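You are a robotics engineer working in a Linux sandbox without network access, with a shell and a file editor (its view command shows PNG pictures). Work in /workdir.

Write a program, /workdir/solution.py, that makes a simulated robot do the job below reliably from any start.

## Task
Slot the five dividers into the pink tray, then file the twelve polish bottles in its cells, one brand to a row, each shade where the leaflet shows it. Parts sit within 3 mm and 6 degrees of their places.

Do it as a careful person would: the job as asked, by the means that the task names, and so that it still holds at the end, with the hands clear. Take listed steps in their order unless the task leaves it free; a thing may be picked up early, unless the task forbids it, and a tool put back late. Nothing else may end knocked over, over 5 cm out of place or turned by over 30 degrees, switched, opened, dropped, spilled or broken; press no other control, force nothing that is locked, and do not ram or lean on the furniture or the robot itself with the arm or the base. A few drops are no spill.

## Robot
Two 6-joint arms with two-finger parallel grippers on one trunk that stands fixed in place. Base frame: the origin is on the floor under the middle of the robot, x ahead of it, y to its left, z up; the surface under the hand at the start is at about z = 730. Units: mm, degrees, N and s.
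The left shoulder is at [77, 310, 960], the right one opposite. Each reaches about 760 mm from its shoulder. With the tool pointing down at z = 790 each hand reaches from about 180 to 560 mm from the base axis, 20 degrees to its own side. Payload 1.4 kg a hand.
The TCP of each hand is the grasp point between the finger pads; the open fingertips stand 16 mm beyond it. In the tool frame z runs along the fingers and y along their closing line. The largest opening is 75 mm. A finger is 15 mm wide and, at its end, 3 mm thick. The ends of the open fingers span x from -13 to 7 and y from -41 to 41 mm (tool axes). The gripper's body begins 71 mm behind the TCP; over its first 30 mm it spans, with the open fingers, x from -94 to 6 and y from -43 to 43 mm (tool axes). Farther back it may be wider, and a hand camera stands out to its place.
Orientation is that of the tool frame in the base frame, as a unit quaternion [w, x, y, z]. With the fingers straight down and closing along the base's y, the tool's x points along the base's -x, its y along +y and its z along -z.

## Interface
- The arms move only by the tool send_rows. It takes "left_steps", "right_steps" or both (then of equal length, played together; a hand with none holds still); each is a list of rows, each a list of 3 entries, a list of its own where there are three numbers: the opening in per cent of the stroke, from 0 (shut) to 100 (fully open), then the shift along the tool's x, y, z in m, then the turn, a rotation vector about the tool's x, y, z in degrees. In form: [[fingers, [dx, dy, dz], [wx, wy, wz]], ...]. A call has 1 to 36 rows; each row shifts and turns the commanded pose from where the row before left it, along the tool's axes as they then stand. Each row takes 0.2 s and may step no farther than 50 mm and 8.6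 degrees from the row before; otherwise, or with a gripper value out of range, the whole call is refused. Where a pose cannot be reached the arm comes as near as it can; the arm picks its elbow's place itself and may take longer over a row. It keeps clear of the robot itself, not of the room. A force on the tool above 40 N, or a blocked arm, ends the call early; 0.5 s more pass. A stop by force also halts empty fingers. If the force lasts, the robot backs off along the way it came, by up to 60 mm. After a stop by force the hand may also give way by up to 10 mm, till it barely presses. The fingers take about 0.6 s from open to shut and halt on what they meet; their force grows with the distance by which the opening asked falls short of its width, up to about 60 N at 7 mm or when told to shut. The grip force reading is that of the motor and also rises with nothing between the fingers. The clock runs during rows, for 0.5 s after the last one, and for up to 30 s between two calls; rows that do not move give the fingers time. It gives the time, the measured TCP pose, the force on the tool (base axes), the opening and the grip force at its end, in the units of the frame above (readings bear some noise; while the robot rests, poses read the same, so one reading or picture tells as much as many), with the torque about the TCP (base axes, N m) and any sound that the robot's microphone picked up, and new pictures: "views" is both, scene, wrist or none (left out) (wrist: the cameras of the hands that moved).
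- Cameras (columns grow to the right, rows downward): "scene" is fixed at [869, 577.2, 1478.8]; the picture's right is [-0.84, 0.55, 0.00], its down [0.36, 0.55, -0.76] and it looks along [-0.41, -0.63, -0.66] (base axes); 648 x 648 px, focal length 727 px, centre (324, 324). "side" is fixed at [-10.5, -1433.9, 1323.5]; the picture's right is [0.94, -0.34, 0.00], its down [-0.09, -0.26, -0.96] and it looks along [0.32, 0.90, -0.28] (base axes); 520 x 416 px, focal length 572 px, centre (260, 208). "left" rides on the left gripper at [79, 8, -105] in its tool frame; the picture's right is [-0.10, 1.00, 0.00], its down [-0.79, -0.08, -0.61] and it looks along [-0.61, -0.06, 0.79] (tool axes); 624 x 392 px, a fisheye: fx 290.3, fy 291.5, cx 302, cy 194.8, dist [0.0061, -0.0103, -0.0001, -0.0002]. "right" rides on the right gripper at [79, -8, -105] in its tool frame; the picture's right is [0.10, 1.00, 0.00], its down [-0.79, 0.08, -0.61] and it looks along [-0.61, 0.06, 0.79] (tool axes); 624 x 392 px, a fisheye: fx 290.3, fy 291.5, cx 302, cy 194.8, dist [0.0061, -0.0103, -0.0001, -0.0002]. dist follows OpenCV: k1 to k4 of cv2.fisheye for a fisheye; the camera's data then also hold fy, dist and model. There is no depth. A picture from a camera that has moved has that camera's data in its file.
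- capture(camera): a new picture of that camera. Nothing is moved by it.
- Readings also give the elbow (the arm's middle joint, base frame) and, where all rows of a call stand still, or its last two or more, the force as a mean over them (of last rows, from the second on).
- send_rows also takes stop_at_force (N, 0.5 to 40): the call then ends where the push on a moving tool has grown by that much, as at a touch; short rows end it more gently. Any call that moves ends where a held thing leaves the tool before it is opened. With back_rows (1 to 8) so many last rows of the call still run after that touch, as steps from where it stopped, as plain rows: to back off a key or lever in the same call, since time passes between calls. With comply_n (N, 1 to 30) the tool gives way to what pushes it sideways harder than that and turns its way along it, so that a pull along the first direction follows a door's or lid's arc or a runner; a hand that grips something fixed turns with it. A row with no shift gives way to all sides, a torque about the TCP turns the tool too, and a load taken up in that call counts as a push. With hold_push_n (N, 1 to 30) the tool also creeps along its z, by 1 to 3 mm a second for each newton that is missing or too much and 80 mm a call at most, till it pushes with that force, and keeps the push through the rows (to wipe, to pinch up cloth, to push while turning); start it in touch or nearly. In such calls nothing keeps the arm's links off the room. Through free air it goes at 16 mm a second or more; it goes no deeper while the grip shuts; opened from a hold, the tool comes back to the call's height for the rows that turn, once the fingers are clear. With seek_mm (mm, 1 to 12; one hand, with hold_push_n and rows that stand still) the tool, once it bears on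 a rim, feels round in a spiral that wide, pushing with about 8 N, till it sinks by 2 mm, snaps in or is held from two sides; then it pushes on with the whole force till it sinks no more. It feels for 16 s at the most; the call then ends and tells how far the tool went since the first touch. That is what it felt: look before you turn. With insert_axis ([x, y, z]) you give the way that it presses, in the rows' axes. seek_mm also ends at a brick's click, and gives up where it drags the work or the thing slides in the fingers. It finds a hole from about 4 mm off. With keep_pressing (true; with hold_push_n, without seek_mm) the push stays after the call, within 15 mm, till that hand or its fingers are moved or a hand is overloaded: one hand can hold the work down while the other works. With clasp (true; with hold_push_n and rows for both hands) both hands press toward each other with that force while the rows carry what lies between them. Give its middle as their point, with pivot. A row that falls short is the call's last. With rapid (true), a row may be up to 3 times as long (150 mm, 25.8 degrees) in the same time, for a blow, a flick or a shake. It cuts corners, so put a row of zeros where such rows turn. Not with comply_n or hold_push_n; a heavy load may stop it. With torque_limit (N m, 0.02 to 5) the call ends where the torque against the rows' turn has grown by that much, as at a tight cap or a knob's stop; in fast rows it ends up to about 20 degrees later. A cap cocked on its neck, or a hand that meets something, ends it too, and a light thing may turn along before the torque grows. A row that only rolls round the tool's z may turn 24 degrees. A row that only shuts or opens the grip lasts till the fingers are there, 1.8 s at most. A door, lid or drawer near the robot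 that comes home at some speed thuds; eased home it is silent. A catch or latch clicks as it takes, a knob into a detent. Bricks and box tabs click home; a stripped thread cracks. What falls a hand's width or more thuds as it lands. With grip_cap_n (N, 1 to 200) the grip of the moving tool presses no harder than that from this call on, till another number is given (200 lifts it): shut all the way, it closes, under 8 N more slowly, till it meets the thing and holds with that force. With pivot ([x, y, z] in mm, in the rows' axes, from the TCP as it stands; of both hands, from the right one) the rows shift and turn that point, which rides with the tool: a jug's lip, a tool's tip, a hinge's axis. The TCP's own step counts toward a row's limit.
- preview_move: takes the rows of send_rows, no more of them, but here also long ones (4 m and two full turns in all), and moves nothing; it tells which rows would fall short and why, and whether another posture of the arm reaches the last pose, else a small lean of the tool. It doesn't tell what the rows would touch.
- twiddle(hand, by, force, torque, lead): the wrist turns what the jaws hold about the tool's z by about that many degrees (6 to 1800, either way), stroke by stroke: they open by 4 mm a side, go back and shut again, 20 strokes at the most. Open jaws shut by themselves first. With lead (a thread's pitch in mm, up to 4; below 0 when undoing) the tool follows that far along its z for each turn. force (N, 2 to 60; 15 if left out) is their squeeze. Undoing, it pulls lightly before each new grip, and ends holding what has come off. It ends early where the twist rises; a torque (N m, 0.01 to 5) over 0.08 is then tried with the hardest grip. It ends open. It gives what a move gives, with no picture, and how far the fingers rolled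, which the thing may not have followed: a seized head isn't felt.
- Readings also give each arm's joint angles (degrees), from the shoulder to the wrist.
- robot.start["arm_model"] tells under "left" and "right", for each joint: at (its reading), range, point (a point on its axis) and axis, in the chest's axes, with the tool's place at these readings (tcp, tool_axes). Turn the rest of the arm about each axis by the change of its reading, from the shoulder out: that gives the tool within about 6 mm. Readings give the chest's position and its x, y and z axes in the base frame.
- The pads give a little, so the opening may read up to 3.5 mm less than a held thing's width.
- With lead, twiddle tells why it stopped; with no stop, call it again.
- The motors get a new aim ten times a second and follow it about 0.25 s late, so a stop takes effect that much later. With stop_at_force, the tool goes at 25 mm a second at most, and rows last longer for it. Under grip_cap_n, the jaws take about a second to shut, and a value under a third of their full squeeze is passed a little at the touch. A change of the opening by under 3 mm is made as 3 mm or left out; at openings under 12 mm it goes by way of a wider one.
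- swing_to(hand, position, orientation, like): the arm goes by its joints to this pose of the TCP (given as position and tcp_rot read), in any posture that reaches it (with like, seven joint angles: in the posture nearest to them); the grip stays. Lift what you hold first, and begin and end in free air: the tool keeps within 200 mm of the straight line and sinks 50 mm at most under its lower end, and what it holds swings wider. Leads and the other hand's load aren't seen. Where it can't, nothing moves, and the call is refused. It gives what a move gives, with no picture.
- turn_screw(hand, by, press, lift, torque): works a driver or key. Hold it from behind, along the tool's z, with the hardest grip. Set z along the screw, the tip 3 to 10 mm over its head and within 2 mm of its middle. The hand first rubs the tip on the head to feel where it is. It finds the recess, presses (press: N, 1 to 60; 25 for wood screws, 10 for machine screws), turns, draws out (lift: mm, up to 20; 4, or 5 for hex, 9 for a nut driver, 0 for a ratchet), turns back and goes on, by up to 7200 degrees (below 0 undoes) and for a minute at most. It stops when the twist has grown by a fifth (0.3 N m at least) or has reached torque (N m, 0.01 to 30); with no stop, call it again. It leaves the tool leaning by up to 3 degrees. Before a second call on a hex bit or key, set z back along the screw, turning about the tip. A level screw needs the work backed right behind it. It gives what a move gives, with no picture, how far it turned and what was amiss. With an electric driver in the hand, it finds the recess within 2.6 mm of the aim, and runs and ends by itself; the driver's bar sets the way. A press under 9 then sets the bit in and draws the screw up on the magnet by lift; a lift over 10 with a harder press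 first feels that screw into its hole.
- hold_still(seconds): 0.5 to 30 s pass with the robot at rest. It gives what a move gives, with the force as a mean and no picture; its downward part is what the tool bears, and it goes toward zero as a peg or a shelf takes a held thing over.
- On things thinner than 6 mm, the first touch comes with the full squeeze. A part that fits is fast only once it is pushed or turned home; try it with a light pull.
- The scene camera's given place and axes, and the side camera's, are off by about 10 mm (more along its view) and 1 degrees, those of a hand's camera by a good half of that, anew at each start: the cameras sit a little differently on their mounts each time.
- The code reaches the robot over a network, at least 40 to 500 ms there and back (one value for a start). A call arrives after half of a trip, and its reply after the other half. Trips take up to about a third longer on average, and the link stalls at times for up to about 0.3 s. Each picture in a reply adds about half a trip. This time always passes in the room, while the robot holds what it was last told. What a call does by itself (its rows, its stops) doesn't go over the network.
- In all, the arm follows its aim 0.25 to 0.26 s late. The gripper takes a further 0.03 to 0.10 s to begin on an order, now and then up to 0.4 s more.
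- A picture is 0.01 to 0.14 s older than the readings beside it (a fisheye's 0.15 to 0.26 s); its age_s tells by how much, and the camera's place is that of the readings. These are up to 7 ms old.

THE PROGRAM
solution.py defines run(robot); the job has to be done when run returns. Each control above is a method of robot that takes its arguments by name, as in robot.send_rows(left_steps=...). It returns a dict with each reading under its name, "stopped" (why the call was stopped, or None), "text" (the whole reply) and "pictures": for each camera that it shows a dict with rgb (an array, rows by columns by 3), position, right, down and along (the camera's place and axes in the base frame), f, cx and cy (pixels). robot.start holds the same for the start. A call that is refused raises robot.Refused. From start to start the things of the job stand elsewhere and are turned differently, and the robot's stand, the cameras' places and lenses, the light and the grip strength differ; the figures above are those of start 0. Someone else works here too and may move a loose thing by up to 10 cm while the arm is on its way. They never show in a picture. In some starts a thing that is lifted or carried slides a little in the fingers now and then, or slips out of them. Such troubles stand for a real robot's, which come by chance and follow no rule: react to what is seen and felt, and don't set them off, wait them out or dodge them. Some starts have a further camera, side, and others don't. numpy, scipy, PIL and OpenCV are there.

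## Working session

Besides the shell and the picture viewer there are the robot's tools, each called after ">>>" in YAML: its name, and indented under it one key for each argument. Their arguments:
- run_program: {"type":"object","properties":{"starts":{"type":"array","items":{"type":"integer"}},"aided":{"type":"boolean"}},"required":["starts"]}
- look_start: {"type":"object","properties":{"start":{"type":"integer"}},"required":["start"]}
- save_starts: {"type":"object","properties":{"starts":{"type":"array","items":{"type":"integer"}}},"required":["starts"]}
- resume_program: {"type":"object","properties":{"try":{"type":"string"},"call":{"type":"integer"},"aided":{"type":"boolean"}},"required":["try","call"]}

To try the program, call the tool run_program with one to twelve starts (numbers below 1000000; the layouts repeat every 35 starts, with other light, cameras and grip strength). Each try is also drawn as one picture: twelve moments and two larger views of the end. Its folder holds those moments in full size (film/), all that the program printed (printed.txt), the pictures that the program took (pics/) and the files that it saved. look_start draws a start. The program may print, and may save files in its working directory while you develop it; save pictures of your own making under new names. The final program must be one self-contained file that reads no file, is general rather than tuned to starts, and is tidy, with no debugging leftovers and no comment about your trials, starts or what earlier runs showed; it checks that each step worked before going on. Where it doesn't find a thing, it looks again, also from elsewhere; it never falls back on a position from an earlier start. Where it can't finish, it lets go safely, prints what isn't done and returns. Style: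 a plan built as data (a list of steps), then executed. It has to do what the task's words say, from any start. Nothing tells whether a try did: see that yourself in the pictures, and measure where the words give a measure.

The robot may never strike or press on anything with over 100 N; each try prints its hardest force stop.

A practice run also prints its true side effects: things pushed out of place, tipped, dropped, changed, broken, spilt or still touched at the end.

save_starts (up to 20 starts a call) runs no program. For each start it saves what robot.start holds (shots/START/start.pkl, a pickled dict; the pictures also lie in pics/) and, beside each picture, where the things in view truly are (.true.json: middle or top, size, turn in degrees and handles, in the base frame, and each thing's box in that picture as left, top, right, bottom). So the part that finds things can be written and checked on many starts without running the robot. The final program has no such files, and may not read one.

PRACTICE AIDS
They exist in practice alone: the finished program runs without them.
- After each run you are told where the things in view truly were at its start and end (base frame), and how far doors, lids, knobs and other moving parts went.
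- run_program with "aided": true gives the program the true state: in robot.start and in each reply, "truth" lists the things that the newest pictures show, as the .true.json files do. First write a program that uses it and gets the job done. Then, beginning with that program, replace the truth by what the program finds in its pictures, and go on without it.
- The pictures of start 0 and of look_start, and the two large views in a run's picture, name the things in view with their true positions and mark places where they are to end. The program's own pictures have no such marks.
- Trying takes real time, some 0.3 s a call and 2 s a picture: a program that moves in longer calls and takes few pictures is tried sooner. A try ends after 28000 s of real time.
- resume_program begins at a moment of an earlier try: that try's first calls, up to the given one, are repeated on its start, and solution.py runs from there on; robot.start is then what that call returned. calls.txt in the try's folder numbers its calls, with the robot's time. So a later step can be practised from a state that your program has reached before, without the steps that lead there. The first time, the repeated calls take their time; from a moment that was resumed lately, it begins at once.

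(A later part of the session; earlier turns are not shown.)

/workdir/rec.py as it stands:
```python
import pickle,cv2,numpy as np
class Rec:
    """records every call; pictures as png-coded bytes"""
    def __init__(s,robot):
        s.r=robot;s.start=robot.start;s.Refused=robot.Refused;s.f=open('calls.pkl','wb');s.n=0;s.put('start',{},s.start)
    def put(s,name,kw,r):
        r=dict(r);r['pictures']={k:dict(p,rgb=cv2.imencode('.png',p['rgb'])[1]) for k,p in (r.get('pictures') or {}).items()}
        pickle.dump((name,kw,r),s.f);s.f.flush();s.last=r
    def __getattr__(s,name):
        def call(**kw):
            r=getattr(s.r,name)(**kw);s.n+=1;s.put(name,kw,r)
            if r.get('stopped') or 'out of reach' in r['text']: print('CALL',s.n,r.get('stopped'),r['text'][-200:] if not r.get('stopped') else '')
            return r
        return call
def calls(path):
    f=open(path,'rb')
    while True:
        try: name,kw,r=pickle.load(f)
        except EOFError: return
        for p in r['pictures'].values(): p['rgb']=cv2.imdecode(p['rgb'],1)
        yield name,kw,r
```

>>> run_program:
  starts: [367,377,380,382,383,384]
  aided: true

```text
start 367: the program ran to its end; ended at 1495 s after 569 calls; force stops 0; side effects: none; picture: runs/034_start367/film.png
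truly, at the start (base frame, mm): long divider middle [220.0, 20.0, 749.0], turned -90.0 degrees; long divider middle [257.0, 20.0, 749.0], turned -90.0 degrees; short divider middle [207.0, -150.0, 749.0], turned -90.0 degrees; short divider middle [240.0, -150.0, 749.0], turned -90.0 degrees; short divider middle [273.0, -150.0, 749.0], turned -90.0 degrees; polish bottle middle [417.0, -211.0, 776.0], turned 171.0 degrees; polish bottle middle [475.0, 57.0, 776.0], turned 48.0 degrees; polish bottle middle [494.0, -224.0, 776.0], turned -112.0 degrees; polish bottle middle [367.0, 184.0, 776.0], turned -166.0 degrees; polish bottle middle [355.0, 79.0, 778.0], turned 160.0 degrees; polish bottle middle [350.0, -414.0, 742.0], turned 172.0 degrees; polish bottle middle [490.0, 166.0, 778.0], turned 106.0 degrees; polish bottle middle [385.0, -342.0, 778.0], turned 63.0 degrees; polish bottle middle [540.0, -326.0, 766.0], turned 178.0 degrees; polish bottle middle [452.0, 215.0, 772.0], turned 178.0 degrees; polish bottle middle [478.0, -316.0, 772.0], turned 13.0 degrees
truly, at the end (base frame, mm): long divider middle [384.0, -66.0, 753.0], turned -90.0 degrees; long divider middle [424.0, -66.0, 753.0], turned -90.0 degrees; short divider middle [404.0, -25.0, 753.0], turned 180.0 degrees; short divider middle [404.0, -107.0, 753.0], turned 0.0 degrees; short divider middle [404.0, -66.0, 753.0], turned 0.0 degrees; polish bottle middle [446.0, -4.0, 780.0], turned -91.0 degrees; polish bottle middle [444.0, -44.0, 780.0], turned 89.0 degrees; polish bottle middle [444.0, -85.0, 780.0], turned -90.0 degrees; polish bottle middle [445.0, -127.0, 780.0], turned -91.0 degrees; polish bottle middle [405.0, -5.0, 782.0], turned -82.0 degrees; polish bottle middle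 [404.0, -45.0, 782.0], turned 98.0 degrees; polish bottle middle [404.0, -88.0, 782.0], turned 43.0 degrees; polish bottle middle [404.0, -128.0, 782.0], turned 151.0 degrees; polish bottle middle [365.0, -4.0, 776.0], turned 180.0 degrees; polish bottle middle [363.0, -45.0, 776.0], turned -93.0 degrees; polish bottle middle [363.0, -85.0, 776.0], turned -1.0 degrees
CALL 218 stopped in row 7 (right hand): the held thing left the tool; the commanded pose is now the measured one 
Trouble: the right arm stopped short: stopped in row 7 (right hand): the held thing left the tool; the commanded pose is now the measured one
Trouble: the pink slipped out of the fingers
Trouble: the pink is not where it was
All dividers and bottles are in their places.

start 377: the program ran to its end; ended at 1190 s after 439 calls; force stops 0; side effects: none; picture: runs/034_start377/film.png
truly, at the start (base frame, mm): long divider middle [370.0, 20.0, 749.0], turned -90.0 degrees; long divider middle [407.0, 20.0, 749.0], turned -90.0 degrees; short divider middle [357.0, -150.0, 749.0], turned -90.0 degrees; short divider middle [390.0, -150.0, 749.0], turned -90.0 degrees; short divider middle [423.0, -150.0, 749.0], turned -90.0 degrees; polish bottle middle [706.0, -308.0, 770.0], turned 156.0 degrees; polish bottle middle [590.0, 57.0, 776.0], turned 72.0 degrees; polish bottle middle [678.0, -237.0, 773.0], turned -136.0 degrees; polish bottle middle [490.0, 174.0, 776.0], turned -146.0 degrees; polish bottle middle [459.0, 47.0, 778.0], turned 99.0 degrees; polish bottle middle [403.0, -289.0, 778.0], turned -117.0 degrees; polish bottle middle [643.0, 157.0, 778.0], turned 125.0 degrees; polish bottle middle [338.0, -248.0, 778.0], turned -91.0 degrees; polish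 bottle middle [599.0, -333.0, 772.0], turned 24.0 degrees; polish bottle middle [598.0, 217.0, 772.0], turned -62.0 degrees; polish bottle middle [561.0, -268.0, 772.0], turned 12.0 degrees
truly, at the end (base frame, mm): long divider middle [536.0, -70.0, 753.0], turned -90.0 degrees; long divider middle [496.0, -70.0, 753.0], turned -90.0 degrees; short divider middle [516.0, -111.0, 753.0], turned -180.0 degrees; short divider middle [516.0, -70.0, 753.0], turned 180.0 degrees; short divider middle [516.0, -29.0, 753.0], turned 180.0 degrees; polish bottle middle [557.0, -10.0, 780.0], turned -89.0 degrees; polish bottle middle [557.0, -51.0, 780.0], turned 87.0 degrees; polish bottle middle [557.0, -91.0, 780.0], turned -91.0 degrees; polish bottle middle [557.0, -132.0, 780.0], turned -89.0 degrees; polish bottle middle [517.0, -8.0, 782.0], turned 69.0 degrees; polish bottle middle [516.0, -50.0, 782.0], turned -27.0 degrees; polish bottle middle [517.0, -91.0, 782.0], turned 139.0 degrees; polish bottle middle [517.0, -131.0, 782.0], turned -16.0 degrees; polish bottle middle [477.0, -8.0, 776.0], turned -89.0 degrees; polish bottle middle [477.0, -49.0, 776.0], turned -89.0 degrees; polish bottle middle [475.0, -91.0, 776.0], turned -1.0 degrees
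All dividers and bottles are in their places.

start 380: the program ran to its end; ended at 1214 s after 477 calls; force stops 0; side effects: none; picture: runs/034_start380/film.png
truly, at the start (base frame, mm): long divider middle [370.0, 120.0, 749.0], turned -90.0 degrees; long divider middle [407.0, 120.0, 749.0], turned -90.0 degrees; short divider middle [357.0, -50.0, 749.0], turned -90.0 degrees; short divider middle [390.0, -50.0, 749.0], turned -90.0 degrees; short divider middle [423.0, -50.0, 749.0], turned -90.0 degrees; polish bottle middle [572.0, -177.0, 776.0], turned -167.0 degrees; polish bottle middle [363.0, 261.0, 776.0], turned 3.0 degrees; polish bottle middle [714.0, -183.0, 760.0], turned -171.0 degrees; polish bottle middle [545.0, 311.0, 776.0], turned 61.0 degrees; polish bottle middle [525.0, 187.0, 778.0], turned -12.0 degrees; polish bottle middle [477.0, -294.0, 772.0], turned -138.0 degrees; polish bottle middle [613.0, 229.0, 778.0], turned 148.0 degrees; polish bottle middle [342.0, -164.0, 778.0], turned 22.0 degrees; polish bottle middle [603.0, -228.0, 772.0], turned 131.0 degrees; polish bottle middle [470.0, 275.0, 772.0], turned -83.0 degrees; polish bottle middle [680.0, -117.0, 766.0], turned 34.0 degrees
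truly, at the end (base frame, mm): long divider middle [531.0, 32.0, 753.0], turned 91.0 degrees; long divider middle [490.0, 32.0, 753.0], turned -89.0 degrees; short divider middle [511.0, -9.0, 753.0], turned 1.0 degrees; short divider middle [511.0, 32.0, 753.0], turned 1.0 degrees; short divider middle [510.0, 73.0, 753.0], turned 0.0 degrees; polish bottle middle [572.0, -177.0, 776.0], turned -167.0 degrees; polish bottle middle [549.0, 53.0, 780.0], turned -89.0 degrees; polish bottle middle [553.0, 11.0, 780.0], turned -89.0 degrees; polish bottle middle [551.0, -30.0, 780.0], turned 88.0 degrees; polish bottle middle [525.0, 187.0, 778.0], turned -12.0 degrees; polish bottle middle [477.0, -294.0, 772.0], turned -138.0 degrees; polish bottle middle [613.0, 229.0, 778.0], turned 148.0 degrees; polish bottle middle [444.0, -219.0, 778.0], turned 22.0 degrees; polish bottle middle [603.0, -228.0, 772.0], turned 131.0 degrees; polish bottle middle [470.0, 275.0, 772.0], turned -83.0 degrees; polish bottle middle [391.0, 141.0, 772.0], turned 88.0 degrees
Trouble: the fingers did not get round the black
Trouble: the fingers did not get round the black
CALL 256 None body; short by 4.0 mm and 0.0 degrees)
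right joints allow a turn about the tool's z of: [240.0, 0.0]
chest position: [-0.0, -0.1, 960.0]
chest axes: [[1.0, 0.0, 0.0], [0.0, 1.0, 0.0], [0.0, 0.0, 1.0]]
Trouble: the right arm stopped short: out of reach
CALL 262 None body; short by 3.0 mm and 0.0 degrees)
right joints allow a turn about the tool's z of: [240.0, 0.0]
chest position: [-0.0, -0.1, 960.0]
chest axes: [[1.0, 0.0, 0.0], [0.0, 1.0, 0.0], [0.0, 0.0, 1.0]]
Trouble: the right arm stopped short: out of reach
CALL 268 None body; short by 3.0 mm and 0.0 degrees)
right joints allow a turn about the tool's z of: [240.0, 0.0]
chest position: [-0.0, -0.1, 960.0]
chest axes: [[1.0, 0.0, 0.0], [0.0, 1.0, 0.0], [0.0, 0.0, 1.0]]
Trouble: the right arm stopped short: out of reach
CALL 274 None body; short by 4.0 mm and 0.0 degrees)
right joints allow a turn about the tool's z of: [240.0, 0.0]
chest position: [-0.0, -0.1, 960.0]
chest axes: [[1.0, 0.0, 0.0], [0.0, 1.0, 0.0], [0.0, 0.0, 1.0]]
Trouble: the right arm stopped short: out of reach
Trouble: the fingers did not get round the red
Trouble: the fingers did not get round the red
Trouble: the fingers did not get round the red
Trouble: the fingers did not get round the red
Trouble: the fingers did not get round the red
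Trouble: the fingers did not get round the red
Trouble: the fingers did not get round the red
Trouble: the fingers did not get round the red
debug stop

start 382: the program ran to its end; ended at 1251 s after 461 calls; force stops 0; side effects: none; picture: runs/034_start382/film.png
truly, at the start (base frame, mm): long divider middle [320.0, 70.0, 749.0], turned -90.0 degrees; long divider middle [357.0, 70.0, 749.0], turned -90.0 degrees; short divider middle [307.0, -100.0, 749.0], turned -90.0 degrees; short divider middle [340.0, -100.0, 749.0], turned -90.0 degrees; short divider middle [373.0, -100.0, 749.0], turned -90.0 degrees; polish bottle middle [659.0, -170.0, 748.0], turned 17.0 degrees; polish bottle middle [663.0, 99.0, 746.0], turned -64.0 degrees; polish bottle middle [543.0, -237.0, 776.0], turned 66.0 degrees; polish bottle middle [418.0, 221.0, 776.0], turned 179.0 degrees; polish bottle middle [395.0, 67.0, 778.0], turned -89.0 degrees; polish bottle middle [336.0, -231.0, 778.0], turned -153.0 degrees; polish bottle middle [427.0, 176.0, 778.0], turned 83.0 degrees; polish bottle middle [623.0, -340.0, 772.0], turned 1.0 degrees; polish bottle middle [598.0, -243.0, 772.0], turned -41.0 degrees; polish bottle middle [578.0, 178.0, 772.0], turned 110.0 degrees; polish bottle middle [486.0, -242.0, 772.0], turned -133.0 degrees
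truly, at the end (base frame, mm): long divider middle [525.0, -18.0, 753.0], turned -90.0 degrees; long divider middle [484.0, -18.0, 753.0], turned -90.0 degrees; short divider middle [505.0, -59.0, 753.0], turned 180.0 degrees; short divider middle [504.0, 22.0, 753.0], turned 0.0 degrees; short divider middle [504.0, -18.0, 753.0], turned -180.0 degrees; polish bottle middle [546.0, 42.0, 780.0], turned 90.0 degrees; polish bottle middle [545.0, 4.0, 780.0], turned 91.0 degrees; polish bottle middle [545.0, -38.0, 780.0], turned 89.0 degrees; polish bottle middle [546.0, -81.0, 780.0], turned -90.0 degrees; polish bottle middle [505.0, 43.0, 782.0], turned -132.0 degrees; polish bottle middle [505.0, 2.0, 782.0], turned 120.0 degrees; polish bottle middle [504.0, -38.0, 782.0], turned 26.0 degrees; polish bottle middle [506.0, -80.0, 782.0], turned 4.0 degrees; polish bottle middle [465.0, 44.0, 776.0], turned -89.0 degrees; polish bottle middle [464.0, 3.0, 776.0], turned 89.0 degrees; polish bottle middle [462.0, -39.0, 776.0], turned -180.0 degrees
All dividers and bottles are in their places.

start 383: the program ran to its end; ended at 1398 s after 524 calls; force stops 0; side effects: none; picture: runs/034_start383/film.png
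truly, at the start (base frame, mm): long divider middle [270.0, 120.0, 749.0], turned -90.0 degrees; long divider middle [307.0, 120.0, 749.0], turned -90.0 degrees; short divider middle [257.0, -50.0, 749.0], turned -90.0 degrees; short divider middle [290.0, -50.0, 749.0], turned -90.0 degrees; short divider middle [323.0, -50.0, 749.0], turned -90.0 degrees; polish bottle middle [452.0, -180.0, 776.0], turned -89.0 degrees; polish bottle middle [262.0, 251.0, 776.0], turned 79.0 degrees; polish bottle middle [630.0, -223.0, 746.0], turned 60.0 degrees; polish bottle middle [440.0, 275.0, 776.0], turned -76.0 degrees; polish bottle middle [370.0, 200.0, 778.0], turned -104.0 degrees; polish bottle middle [325.0, -240.0, 778.0], turned -110.0 degrees; polish bottle middle [538.0, 307.0, 778.0], turned 35.0 degrees; polish bottle middle [471.0, -309.0, 772.0], turned 167.0 degrees; polish bottle middle [591.0, -174.0, 743.0], turned 179.0 degrees; polish bottle middle [370.0, 292.0, 772.0], turned 121.0 degrees; polish bottle middle [510.0, -227.0, 772.0], turned -47.0 degrees
truly, at the end (base frame, mm): long divider middle [471.0, 38.0, 753.0], turned -90.0 degrees; long divider middle [431.0, 38.0, 753.0], turned -90.0 degrees; short divider middle [451.0, -3.0, 753.0], turned 0.0 degrees; short divider middle [451.0, 38.0, 753.0], turned 0.0 degrees; short divider middle [451.0, 79.0, 753.0], turned 0.0 degrees; polish bottle middle [491.0, 99.0, 780.0], turned -90.0 degrees; polish bottle middle [492.0, 59.0, 780.0], turned -89.0 degrees; polish bottle middle [493.0, 19.0, 780.0], turned -91.0 degrees; polish bottle middle [492.0, -24.0, 780.0], turned -90.0 degrees; polish bottle middle [452.0, 98.0, 782.0], turned -179.0 degrees; polish bottle middle [451.0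, 58.0, 782.0], turned -125.0 degrees; polish bottle middle [453.0, 17.0, 782.0], turned 35.0 degrees; polish bottle middle [451.0, -25.0, 782.0], turned -133.0 degrees; polish bottle middle [411.0, 99.0, 776.0], turned 90.0 degrees; polish bottle middle [409.0, 57.0, 776.0], turned -179.0 degrees; polish bottle middle [410.0, 18.0, 776.0], turned -91.0 degrees
All dividers and bottles are in their places.

start 384: the program ran to its end; ended at 1183 s after 488 calls; force stops 0; side effects: none; picture: runs/034_start384/film.png
truly, at the start (base frame, mm): long divider middle [320.0, 120.0, 749.0], turned -90.0 degrees; long divider middle [357.0, 120.0, 749.0], turned -90.0 degrees; short divider middle [307.0, -50.0, 749.0], turned -90.0 degrees; short divider middle [340.0, -50.0, 749.0], turned -90.0 degrees; short divider middle [373.0, -50.0, 749.0], turned -90.0 degrees; polish bottle middle [509.0, -220.0, 776.0], turned 179.0 degrees; polish bottle middle [604.0, 247.0, 776.0], turned 3.0 degrees; polish bottle middle [635.0, -135.0, 770.0], turned -160.0 degrees; polish bottle middle [428.0, 293.0, 776.0], turned 173.0 degrees; polish bottle middle [471.0, 153.0, 778.0], turned -54.0 degrees; polish bottle middle [308.0, -209.0, 778.0], turned 89.0 degrees; polish bottle middle [590.0, 308.0, 778.0], turned 75.0 degrees; polish bottle middle [508.0, -296.0, 772.0], turned -116.0 degrees; polish bottle middle [488.0, -159.0, 772.0], turned -8.0 degrees; polish bottle middle [396.0, 227.0, 772.0], turned 132.0 degrees; polish bottle middle [554.0, -153.0, 772.0], turned -96.0 degrees
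truly, at the end (base frame, mm): long divider middle [522.0, 36.0, 753.0], turned -90.0 degrees; long divider middle [482.0, 37.0, 753.0], turned -90.0 degrees; short divider middle [502.0, -5.0, 753.0], turned 0.0 degrees; short divider middle [502.0, 37.0, 753.0], turned 0.0 degrees; short divider middle [502.0, 77.0, 753.0], turned 0.0 degrees; polish bottle middle [542.0, 99.0, 780.0], turned 90.0 degrees; polish bottle middle [544.0, 56.0, 780.0], turned -90.0 degrees; polish bottle middle [544.0, 17.0, 780.0], turned -90.0 degrees; polish bottle middle [542.0, -25.0, 780.0], turned 90.0 degrees; polish bottle middle [504.0, 99.0, 782.0], turned -10.0 degrees; polish bottle middle [502.0, 56.0, 782.0], turned 74.0 degrees; polish bottle middle [504.0, 16.0, 782.0], turned 61.0 degrees; polish bottle middle [502.0, -25.0, 782.0], turned -86.0 degrees; polish bottle middle [463.0, 99.0, 776.0], turned -1.0 degrees; polish bottle middle [462.0, 56.0, 776.0], turned 88.0 degrees; polish bottle middle [460.0, 15.0, 776.0], turned -90.0 degrees
Trouble: the fingers missed the black
Trouble: the fingers missed the black
All dividers and bottles are in their places.
```

```bash
cd /workdir; export OMP_NUM_THREADS=1 OPENBLAS_NUM_THREADS=1; python3 ev.py 034; ./lg 034_start380 0 477 | grep -v " look \| over \|faces\| held \| down " | cut -c1-170 | awk '$1>=28' | grep -v "found .* divider" | head -150
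```

```text
034_start367 5d 11b yaw 0: 1.1/-1 1.8/-1 1.8/0 0.5/-1 1.1 0.5 1.5 0.5 2.1/0 0.5/-3 1.5/-1
034_start377 5d 11b yaw 0: 1.5/1 1.5/-3 0.5/-1 0.5/1 1.1 0.5 1.1 1.1 2.1/1 2.1/1 0.5/-1
034_start380 5d 11b yaw 1: 2.3/0 1.6/0 1.9/-3 OUT OUT OUT OUT OUT OUT OUT OUT
034_start382 5d 11b yaw 0: 1.4/0 1.7/1 0.8/-1 1.4/0 0.7 0.7 0.8 1.6 1.7/1 0.9/-1 1.4/0
034_start383 5d 11b yaw 0: 1.1/0 0.5/1 1.8/-1 0.5/0 1.8 0.5 2.1 1.5 1.1/0 1.8/1 0.5/-1
034_start384 5d 11b yaw 0: 1.5/0 1.3/0 1.5/0 1.0/0 2.3 0.9 2.0 0.1 2.3/-1 1.3/-2 1.3/0
32 take tray miss [-1.5 -1 -1.4 0.4 -0.3 0] q [23.5 54.4 72.1 38.1 97 19.1]
33 width 2.2/2.5
37 MOVE long divider 1 left 5.2 grip [18.9 0 27.5] [0.3 0 -0.9] to [545.4 40.8 740] [0 0 1]
41 recognise long divider 1 [0.3 1.7 0 0 0 0.1] 0.79 65
42 take long divider 1 miss [-0.5 0.6 -1.4 -0.1 -0.3 -0.1] q [41.8 49.2 92 50.8 106.3 -50.6]
43 width 1.9/2.0
54 recognise long divider 1 [0.5 1.5 -1.1 0 0 -0.1] 0.79 65
54 DONE is_seated long divider 1 [1.3 0.2]
54 MOVE long divider 2 left 2.8 grip [24.3 0 27.7] [-0.3 0 -1] to [505.5 36.9 740] [0 0 1]
57 recognise long divider 2 [0.4 0.6 0 0 0 0] 0.89 80
58 take long divider 2 miss [-0.5 0 0.6 -0.1 0 0.1] q [26 36.5 107.7 27.6 78.2 -67.1]
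59 width 1.5/2.0
72 recognise long divider 2 [-0.9 -1.3 -0.3 -0.1 0.1 0.3] 0.89 80
72 DONE is_seated long divider 2 [0.5 0.2]
72 MOVE short divider 1 left 3.9 grip [4.6 0 27.5] [-0.3 0 -0.9] to [526.7 38.8 740] [0 0 1]
74 recognise short divider 1 [0 0.3 0 0 0 0] 0.84 53
75 take short divider 1 miss [-1.3 0.6 -0.9 -0.2 0.1 0] q [46.6 50.9 80.4 32.2 77.7 -45.2]
76 width 1.5/2.0
86 recognise short divider 1 [1.6 -0.4 -0.7 0 0.1 -0.1] 0.84 53
86 DONE is_seated short divider 1 [0.5 0.1]
86 MOVE short divider 2 left 3.6 grip [4.6 0 27.5] [-0.3 0 -0.9] to [522.4 77.9 740] [0 0 1]
88 recognise short divider 2 [0.2 -0.2 0 0 0 0.2] 0.84 53
89 take short divider 2 miss [-1 -0.6 -0.1 0 0 0] q [43.9 56.2 70.3 37.8 76.9 -48]
90 width 1.5/2.0
100 recognise short divider 2 [1.6 0 -1.7 -0.1 0 -0.3] 0.84 53
100 DONE is_seated short divider 2 [1 0.4]
100 MOVE short divider 3 left 4.6 grip [5.3 0 27.2] [-0.4 0 -0.9] to [521.2 -3 740] [0 0 1]
102 recognise short divider 3 [-0.1 -1.8 0 0 0 0] 0.84 53
103 take short divider 3 miss [-0.5 -0.6 0.2 0.2 0.1 0] q [48.2 44 94.7 20.9 74.3 -42.6]
104 width 1.5/2.0
114 recognise short divider 3 [1.6 0.7 -0.3 -0.2 -0.1 0.5] 0.84 53
114 DONE is_seated short divider 3 [0.9 0.2]
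124 recognise long divider 1 [0 0 0.9 -0.2 0 0.1] 0.97 307
124 recognise long divider 2 [-0.3 -0.1 0.1 0.2 0 -0.1] 0.97 320
124 recognise short divider 1 [0.2 -0.1 0.4 0 0.3 0] 0.95 212
124 recognise short divider 2 [-0.2 0.1 0.8 0 0.6 0] 0.95 207
124 recognise short divider 3 [-0.3 -0.1 0.9 0 0.4 0.1] 0.95 212
124 CHECK [] [True, True, True, True] [0.4 0.2 0.3 0.2 0.3]
131 recognise pink [0.2 -0.4 -0.3 0.1 -0.3 1] 0.57 313
131 MOVE pink right 13.6 grip [-8.5 0 24.9] [0.9 0 0.3] to [444 -189.6 751.5] [-0.5 0.9 0]
134 recognise pink [0.7 1.3 0 0 0 0] 0.46 95
135 take pink miss [-0.8 0.7 -0.5 -0.1 0.2 0.2] q [10.5 69.2 52.7 11.2 89.5 2.8]
136 width 30.0/33.0
144 recognise pink [-0.6 1.6 -1.1 -0.6 -0.5 0] 0.63 93
150 recognise pink [2.8 0.3 0 0 0 1.2] 0.48 329
150 MOVE pink left 2.2 grip [-6.4 0 66.9] [0.7 0 -0.7] to [450 235 736] [0 0 1]
154 recognise pink [1.6 -5.7 0 0 0 0] 0.49 93
154 MOVE pink left 2.2 grip [-6.4 0 66.9] [0.7 0 -0.7] to [450 235 736] [0 0 1]
156 recognise pink [0.1 1.3 0 0 0 0] 0.49 94
157 take pink miss [1 0.7 0 0.1 0.1 -0.1] q [52.3 52.3 91.4 -11.2 86.2 -7.7]
158 width 17.0/18.0
166 recognise pink [-0.5 -0.1 0.2 0.3 -0.4 0] 0.79 71
166 DONE is_standing pink [243.2 59]
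166 DONE is_standing blue [341 0.8]
166 DONE is_standing grey [282.3 0.8]
166 DONE is_standing red [271.8 0.8]
166 DONE is_standing purple [241.4 0]
166 DONE is_standing green [217.8 0]
166 DONE is_standing white [347.8 0]
166 DONE is_standing orange [97.1 0]
166 DONE is_standing brown [245.5 0.8]
173 recognise black [0 -0.6 0 0 0 -3.5] 0.48 238
180 recognise brown [0.1 -0.5 0 0 0 0] 0.61 239
180 MOVE brown right 3.1 grip [-3.2 1.8 63.4] [0.6 -0.4 -0.7] to [398 145 736] [0 0 1]
183 recognise brown [0.5 -0.2 0 0 0 0] 0.56 92
184 take brown miss [1.7 0 0 -0.1 0.3 0] q [19 62.1 62.6 5.5 99.8 13.1]
185 width 16.3/17.0
193 recognise brown [0.7 -0.1 -0.5 0 0.1 0] 0.68 92
193 MOVE black right 21.1 grip [-10.8 -7.5 64.8] [0.8 0.5 -0.3] to [632 -125 736] [0 0 1]
197 recognise black [3.8 2.6 0 0 0 0] 0.33 89
198 take black miss [3.2 4.8 -2.8 -0.2 0.1 -0.1] q [10.8 81.4 36.1 22.4 72.3 96.6]
200 take black miss [1.5 4.8 -2.8 -0.5 0.1 -0.3] q [10.6 81.2 36.6 21.7 72.2 96.3]
202 take black miss [1.9 3.7 -3.3 -0.3 0.1 -0.3] q [10.5 80.9 37.2 21.6 72.1 96.3]
203 MISHAP the fingers did not get round the black
210 recognise black [-2.9 -0.8 0 0 0 1.3] 0.51 266
210 MOVE black right 23.5 grip [-10.8 -7.5 64.8] [0.8 0.5 -0.3] to [398 -155 736] [0 0 1]
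215 recognise black [2.7 2.1 0 0 0 0] 0.31 89
216 take black miss [1.8 7.1 -3.7 -1 0.2 -0.5] q [10.4 85.2 27.7 26.5 71.2 94.9]
218 take black miss [1.7 6.1 -3.8 -0.7 0.1 -0.2] q [10.4 85.1 27.9 26.7 71.4 95.2]
220 take black miss [1.8 5.5 -4 -0.6 0.1 -0.2] q [10.4 84.8 28.5 26.4 71.4 95.1]
221 MISHAP the fingers did not get round the black
228 recognise black [-2 -1.2 0 0 0 0] 0.47 265
228 MOVE black right 27.7 grip [-10.8 -7.5 64.8] [0.8 0.5 -0.3] to [398 -155 736] [0 0 1]
233 recognise black [3.8 4.8 0 0 0 0] 0.36 92
233 MOVE green right 0.7 grip [-0.8 -0.3 76.9] [0.2 0.1 -1] to [450 -215 736] [0 0 1]
236 recognise green [-0.3 0.3 0 0 0 0] 0.65 96
237 take green miss [0.3 0.6 -0.2 -0.3 0 0] q [26.8 17.5 123.6 25 90.8 9.9]
238 width 16.3/16.8
246 recognise green [0.4 0.3 -0.9 0.3 0.3 0] 0.63 93
246 MOVE black right 23.6 grip [-10.8 -7.5 64.8] [0.8 0.5 -0.3] to [398 -155 736] [0 0 1]
250 recognise black [-3.2 -1.6 0 0 0 0] 0.71 69
251 take black miss [0.5 -1 -1 -0.3 0.2 0] q [19 75.3 43.3 19.9 76.7 -77.6]
252 width 15.9/17.0
256 MISHAP the right arm stopped short: out of reach
262 MISHAP the right arm stopped short: out of reach
268 MISHAP the right arm stopped short: out of reach
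274 MISHAP the right arm stopped short: out of reach
281 recognise black [1.9 0.9 -11.8 -4.2 2.3 0.1] 0.72 65
281 DONE is_standing black [144.3 28.1]
281 DONE is_standing teal [223.3 0.7]
281 DONE is_standing yellow [348 0.7]
289 recognise pink [-0.2 0 0 0 0 0] 0.47 313
289 MOVE pink left 2.2 grip [2.2 -1.8 72.1] [-0.4 0.4 -0.8] to [561.3 16.5 740] [0 0 1]
293 recognise pink [-0.4 1.7 0 0 0 0] 0.57 117
294 take pink miss [-0.3 0.1 0.3 0.2 -0.2 0] q [3.6 27.2 114.5 22.5 59.7 -67]
295 width 17.0/18.0
303 recognise pink [1.2 -0.4 -1.3 0 -0.4 0] 0.51 89
303 DONE is_seated pink [1.6 0.2]
309 recognise blue [0.7 0.1 0 0 0 0] 0.51 336
309 MOVE blue left 3.6 grip [-3.2 0.6 71.8] [0.6 -0.1 -0.8] to [561.5 -23.8 740] [0 0 1]
313 recognise blue [-0.1 -0.7 0 0 0 0] 0.61 117
314 take blue miss [-0.6 1.1 -0.1 -0.1 0.2 -0.1] q [-6.5 37.1 102.2 7.6 65.1 -39.5]
315 width 17.0/18.0
323 recognise blue [-2.2 -0.1 0.6 -0.1 0.2 0] 0.57 90
323 DONE is_seated blue [1.5 0.2]
330 recognise grey [0.8 -0.4 0 0 0 0] 0.53 316
330 MOVE grey left 2.6 grip [2.3 -0.4 72.4] [-0.5 0.1 -0.9] to [560 56.3 740] [0 0 1]
334 recognise grey [0.2 1.2 0 0 0 0] 0.61 112
335 take grey miss [0.4 -0.8 -0.3 0 0.2 -0.1] q [16.1 20.8 121.8 40.1 118.9 95.3]
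336 width 17.0/18.0
347 recognise grey [-0.9 0.5 0.9 0.1 -0.1 0] 0.61 90
347 DONE is_seated grey [1.8 0]
354 recognise red [1.2 -0.3 0 0 0 0] 0.62 328
354 MOVE red right 4.8 grip [-1.6 -2.8 71.8] [0.3 0.6 -0.8] to [558.9 98.4 740] [0 0 1]
358 recognise red [-0.1 -0.1 0 0 0 0] 0.66 108
359 take red miss [-8.2 0.3 -9.6 0.1 0.1 -0.2] q [19.1 39.3 94.4 7.7 113.2 32.8]
361 take red miss [-8 -0.2 -8.8 0.1 0.1 -0.1] q [19.3 39.4 94.5 7.5 113.1 32.8]
363 take red miss [-8 0.5 -9.4 0.2 0.3 -0.2] q [19.4 39.5 94 8.2 113.2 32.9]
364 MISHAP the fingers did not get round the red
370 recognise red [0.1 0.1 0 0 0 0] 0.72 329
370 MOVE red right 6.4 grip [-3.8 -1.4 71] [0.8 0.3 -0.6] to [558.9 98.3 740] [0 0 1]
374 recognise red [-0.2 0.2 0 0 0 0] 0.71 96
375 take red miss [-9.7 0 -8 0 0 -0.3] q [26.1 55.9 65.4 46.6 142.6 83]
377 take red miss [-8.8 0.6 -8.8 -0.2 0 0] q [26.5 55.8 65.7 46.2 142.5 83.2]
379 take red miss [-8.9 -0.3 -7.4 0.2 -0.1 -0.3] q [26.2 56.2 65.1 46.9 142.7 83.3]
380 MISHAP the fingers did not get round the red
386 recognise red [0.3 -0.2 0 0 0 0] 0.73 329
386 MOVE red right 7.2 grip [-1.3 -3.4 71.4] [0.3 0.7 -0.7] to [559 98.4 740] [0 0 1]
390 recognise red [-0.3 -0.3 0 0 0 0] 0.60 103
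391 take red miss [-8.8 0.5 -7.7 0.1 0.3 -0.2] q [18.7 35.9 104.9 -8.1 109.2 22.3]
393 take red miss [-8.4 0.2 -8.4 0.1 0.4 -0.2] q [18.8 35.7 105.1 -8.1 109.1 22.3]
395 take red miss [-8.4 0.1 -7.8 0.1 0.2 -0.1] q [18.7 35.8 105.2 -8.4 109.2 22.3]
396 MISHAP the fingers did not get round the red
402 recognise red [0.4 0.4 0 0 0 0] 0.70 330
402 MOVE red right 7.6 grip [3.9 -0.7 71] [-0.8 0.1 -0.6] to [559 98.3 740] [0 0 1]
406 recognise red [-0.6 -1.1 0 0 0 0] 0.76 96
407 take red miss [-10.3 0.4 -7.6 -0.2 0.2 0] q [2.1 63.4 50.1 62.5 37.5 -87.1]
409 take red miss [-9.8 0.1 -8.7 -0.2 0.2 0.1] q [1.7 63.6 49.7 62.9 37.6 -87.2]
411 take red miss [-8.6 0.8 -7.6 -0.1 0.2 0.1] q [1.7 63.3 50.6 62.1 37.5 -87.1]
412 MISHAP the fingers did not get round the red
```

View /workdir/runs/034_start380/film.png

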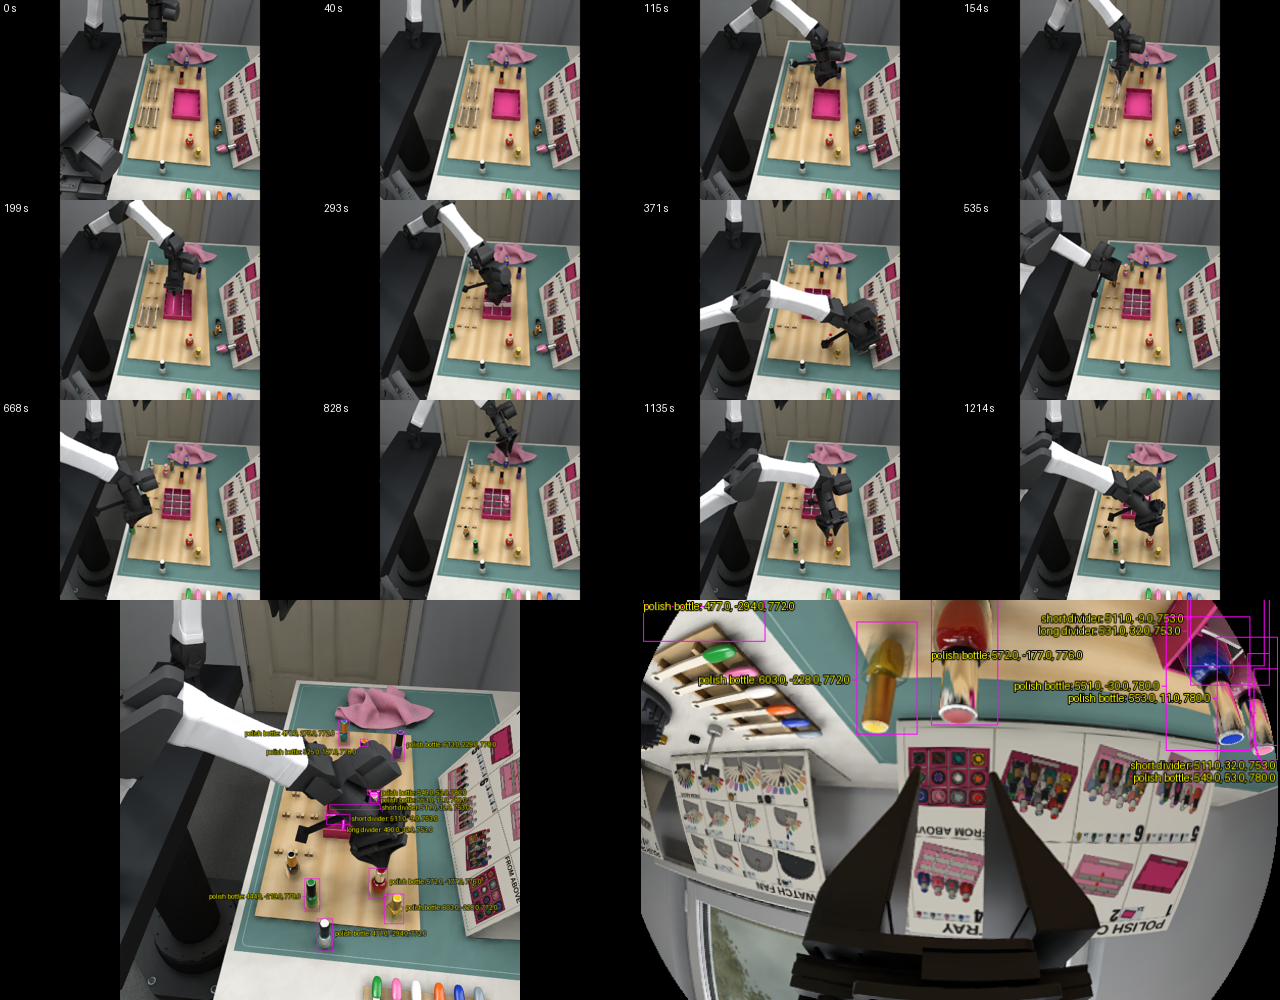

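```bash
cd /workdir; cat src/e_arm.py; ./lg 034_start380 250 290
```

```text
# --------------------------------------------------------------------- arm

LAG_RISING, LAG_FALLING = np.array([[0.2, 0.4, 0.37, 0.48, 0.4, 0.3], [0.22, 0.8, 0.6, 0.54, 0.42, 0.3]])
LAG_BY_REACH, SAG_BY_LOAD = np.array([[0, 0.058, 0, 0, 0, 0], [0, 0.013, 0.02, 0.3, 0.22, 0]])
GEAR_PLAY = np.array([0.14, 0.04, 0.0, 0.04, 0.09, 0.04])
UNLOADED = np.array([1, 0, 0, 0, 1, 1])


class Mishap(Exception):
    """A step did not go as it should; the things that it concerned have to be looked at again."""


class Errors:
    """Gaussian-process model of how far the hand truly is from where its motors say."""
    SPREAD = np.r_[25, 25, 8, 0.5, 0.5, [2.0] * 6, [1.0] * 3]
    LOCAL = ((35.0, 1.0, 0.12), (8.0, 0.7, 0.07))
    MEMORY = 70

    def __init__(self, side):
        self.side = side
        self.records, self.usual = [], np.zeros(3)
        self.joints, self.weights, self.precision = np.zeros((0, 6)), np.zeros(0), np.zeros((0, 0))

    def features(self, q):
        tool = forward(self.side, q)
        stand = lever(tool[..., :3, 3] - shoulder(self.side))[..., :5]
        hand = np.concatenate([tool[..., :3, :3], 0 * tool[..., :3, :3]], -2)
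        return np.concatenate([stand, jacobian(self.side, q), hand], -1) * self.SPREAD

    def covariance(self, a, b):
        Fa, Fb = (self.features(q).reshape(-1, len(self.SPREAD)) for q in (a, b))
        apart = np.square(a[:, None] - b).sum(-1)
        return Fa @ Fb.T + sum(np.kron(np.exp(-apart / (2 * span ** 2)), np.diag(np.repeat([mm, degrees], 3) ** 2))
                               for span, mm, degrees in self.LOCAL)

    def learn(self, q, offset, doubt):
        self.records.append((q, offset, doubt))
        if len(self.records) > self.MEMORY:
            del self.records[self.MEMORY // 4]
        joints, offsets, doubts = zip(*self.records)
        self.joints, self.usual = np.array(joints), np.median(offsets, 0)[:3]
        self.precision = np.linalg.inv(self.covariance(self.joints, self.joints) + block_diag(*doubts))
        self.weights = self.precision @ np.concatenate(offsets)

    def offset(self, q):
        rows, weights = q.reshape(-1, 6), self.weights.reshape(-1, 6)
        out = self.features(rows) @ np.einsum('nij,ni->j', self.features(self.joints), weights)
        apart = np.square(rows[:, None] - self.joints).sum(-1)
        for span, mm, degrees in self.LOCAL:
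            out += np.exp(-apart / (2 * span ** 2)) @ weights * np.repeat([mm, degrees], 3) ** 2
        return out.reshape(q.shape)

    def doubt(self, q):
        shared = self.covariance(q[None], self.joints)
        return self.covariance(q[None], q[None]) - shared @ self.precision @ shared.T


class Arm:
    """One arm: its readings, what it was last told, and where its hand truly is."""

    def __init__(self, robot, name):
        self.robot, self.name, self.side = robot, name, SIDES[name]
        self.errors = Errors(self.side)
        self.link, self.bias, self.trim = np.zeros(6), np.zeros(6), np.eye(4)
        self.read(robot.start)
        self.told = forward(self.side, self.q)
        self.opening, self.load, self.adrift, self.gains = STROKE, 0.0, False, []
        self.mount = inverse(forward(self.side, self.q)) @ View(robot.start['pictures'][name]).pose

    def read(self, reply):
        q = np.array(reply[f'{self.name}_joint angles'], float)[[0, 1, 3, 4, 5, 6]]
        miss = np.array(reply[f'{self.name}_position']) - forward(self.side, q)[:3, 3]
        J = jacobian(self.side, q)[:3]
        self.q = q + J.T @ np.linalg.solve(J @ J.T + 8 * np.eye(3), miss)
        self.link = np.clip(self.link, self.q - GEAR_PLAY, self.q + GEAR_PLAY)
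        self.width = reply[f'{self.name}_width']

    def pose_at(self, q):
        return nudged(forward(self.side, q), self.errors.offset(q))

    @property
    def pose(self):
        """Where the hand is, by the model of its errors and by what its camera saw last."""
        return self.trim @ self.pose_at(self.link)

    def joints_for(self, T, rounds=2):
        q = backward(self.side, shift(-self.errors.usual) @ T)
        for _ in range(rounds):
            q = backward(self.side, nudged(T, -self.errors.offset(q)))
        return q

    def order(self, control, **arguments):
        """Call one of the robot's controls; raises Mishap where the arm was refused, was stopped or fell short."""
        try:
            reply = control(**arguments)
            self.read(reply)
            trouble = reply['stopped'] or 'out of reach' in reply['text'] and 'out of reach'
        except self.robot.Refused as refusal:
            trouble = str(refusal)
        if trouble:
            self.told, self.adrift = forward(self.side, self.q), True
            raise Mishap(f'the {self.name} arm stopped short: {trouble}')

    def jump(self, q):
        """Let the robot go to these joint angles by itself, which also sets anew what its rows count from."""
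        pose = forward(self.side, q)
        self.order(self.robot.swing_to, hand=self.name, position=pose[:3, 3].tolist(), like=np.insert(q, 2, 0).tolist(),
                   orientation=np.roll(Rotation.from_matrix(pose[:3, :3]).as_quat(), 1).tolist())
        self.told, self.trim, self.adrift = pose, np.eye(4), False

    def send(self, commands, opening=None):
        """Play joint commands, one to a row."""
        self.opening = self.opening if opening is None else float(np.clip(opening, 0, STROKE))
        rows = []
        for pose in forward(self.side, commands - self.bias):
            whole = difference(pose, self.told)
            for parts in range(int(max(np.linalg.norm(whole[:3]) / 49, np.linalg.norm(whole[3:]) / 8.5)) + 1, 0, -1):
                along, about = (difference(pose, self.told) / parts).reshape(2, 3) @ self.told[:3, :3]
                along, about = along.round(1), about.round(2)
                rows.append([100 * self.opening / STROKE, (along / 1000).tolist(), about.tolist()])
                self.told = self.told @ nudged(np.eye(4), np.r_[along, about])
        for first in range(0, len(rows), 36):
            self.order(self.robot.send_rows, **{f'{self.name}_steps': rows[first:first + 36]})

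    def follow(self, path, opening=None):
        """Pass along a path of joint angles, leading each moving joint by what friction and load hold back."""
        path = np.array(path)
        direct = np.clip(path, np.minimum(self.link, path[-1]), np.maximum(self.link, path[-1]))
        path = np.where(np.abs(direct - path).max(0) < 0.4, direct, path)
        still = np.abs(path - self.link).max(0) < 0.05
        link, way, commands = self.link, np.zeros(6), []
        for q, leverage in zip(path, jacobian(self.side, path)[:, 2]):
            moving = np.abs(q - link) > 0.02
            way, link = np.where(moving, np.sign(q - link), way), np.where(moving, q, link)
            lag = np.where(way > 0, LAG_RISING, LAG_FALLING) + GEAR_PLAY + LAG_BY_REACH * np.abs(leverage)
            commands.append(np.where(still, self.q, q + way * lag) + self.load * SAG_BY_LOAD * leverage)
        self.send(commands + commands[-1:], opening)

    def glide(self, *goals, pace):
        """Take the hand straight through poses nearby, by so many millimetres a row, and learn the joints' bias from it."""
        path = [self.pose]
        for goal in goals:
            step = difference(goal, path[-1])
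            rows = int(max(np.linalg.norm(step[:3]), 3 * np.linalg.norm(step[3:])) / pace) + 1
            path += list(nudged(path[-1], np.arange(1, rows + 1)[:, None] / rows * step))
        joints, start = self.joints_for(inverse(self.trim) @ np.array(path[1:]), 3), self.link
        self.follow(joints)
        self.bias += 0.12 * np.clip(self.link - joints[-1], -0.3, 0.3) * (np.abs(joints[-1] - start) > 0.15) * UNLOADED

    def swing(self, stations, opening=None):
        """Go by the joints through these angles, slowing at each."""
        path, self.trim = [self.link], np.eye(4)
        for q in stations:
            step = difference(forward(self.side, q), forward(self.side, path[-1]))
            rows = max(np.linalg.norm(step[:3]) / 45, np.linalg.norm(step[3:]) / 8, np.abs(q - path[-1]).max() / 12)
            if rows > 0.001:
                path += list(path[-1] + eased(int(1.5 * rows) + 3)[:, None] * (q - path[-1]))
        self.follow(path, opening)

    def set_fingers(self, opening):
        self.send([self.q] * 4, opening)


def eased(rows):
    t = np.arange(1, rows + 1) / rows
    return t * t * (3 - 2 * t)
250 look right b0.59 t0.82 trim [-0.3 -0.9 -1.7 0.3 0.2 -0.2] tray [14.6 -0.9 1.4]
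250 recognise black [-3.2 -1.6 0 0 0 0] 0.71 69
251 take black miss [0.5 -1 -1 -0.3 0.2 0] q [19 75.3 43.3 19.9 76.7 -77.6]
252 width 15.9/17.0
255 look right b0.79 t0.90 trim [0.5 -0.9 -0.7 0.2 0 0] tray [16.4 -2.9 0.6]
255 held [-0.7 -0.1 -1.8 0 -0.1 0] 0.52 40 w 15.9
255 over [2.8 -0.4 -0.6 4.2 -1.7 -0.6]
256 MISHAP the right arm stopped short: out of reach
261 look right b0.81 t0.86 trim [0.4 -0.3 -0.3 0.1 0 0] tray [16.4 -2.8 0.6]
261 held [0.1 0 -0.2 0 -0.1 0] 0.56 40 w 15.9
261 over [-1.3 2.4 1.4 -0.1 0.9 1.3]
262 MISHAP the right arm stopped short: out of reach
267 look right b0.81 t0.88 trim [0.1 -0.3 -0.5 0 0.1 0] tray [16.6 -2.8 0.6]
267 held [0.1 0 -0.2 0 0 0] 0.60 40 w 15.9
267 over [0.6 -2.3 -0.9 1.4 -3.2 -1]
268 MISHAP the right arm stopped short: out of reach
273 look right b0.80 t0.88 trim [0 -0.4 -0.1 0 0.1 0] tray [16.5 -2.8 0.7]
273 held [0.1 0 -0.1 0 0 0] 0.60 40 w 15.9
273 over [0.5 -0.4 0.8 1.3 -1.6 0.7]
274 MISHAP the right arm stopped short: out of reach
281 look right b0.81 t0.84 trim [0.4 -0.6 -0.2 -0.1 0.1 0.1] tray [16.4 -2.8 0.7]
281 recognise black [1.9 0.9 -11.8 -4.2 2.3 0.1] 0.72 65
281 DONE is_standing black [144.3 28.1]
281 DONE is_standing teal [223.3 0.7]
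281 DONE is_standing yellow [348 0.7]
285 look left b0.68 t0.77 trim [0.2 -0.3 0.1 -0.1 0 -0.1] tray [16.9 -4.5 0.9]
287 look left b0.77 t0.60 trim [0.1 0 0.1 0 0 0] tray [16.1 -4.1 1]
289 look left b0.70 t0.42 trim [0.6 -0.8 0.7 0 0.2 0.1] tray [18 -3.7 1]
289 recognise pink [-0.2 0 0 0 0 0] 0.47 313
289 faces pink 149.1 weight 8.3 3
289 MOVE pink left 2.2 grip [2.2 -1.8 72.1] [-0.4 0.4 -0.8] to [561.3 16.5 740] [0 0 1]
```

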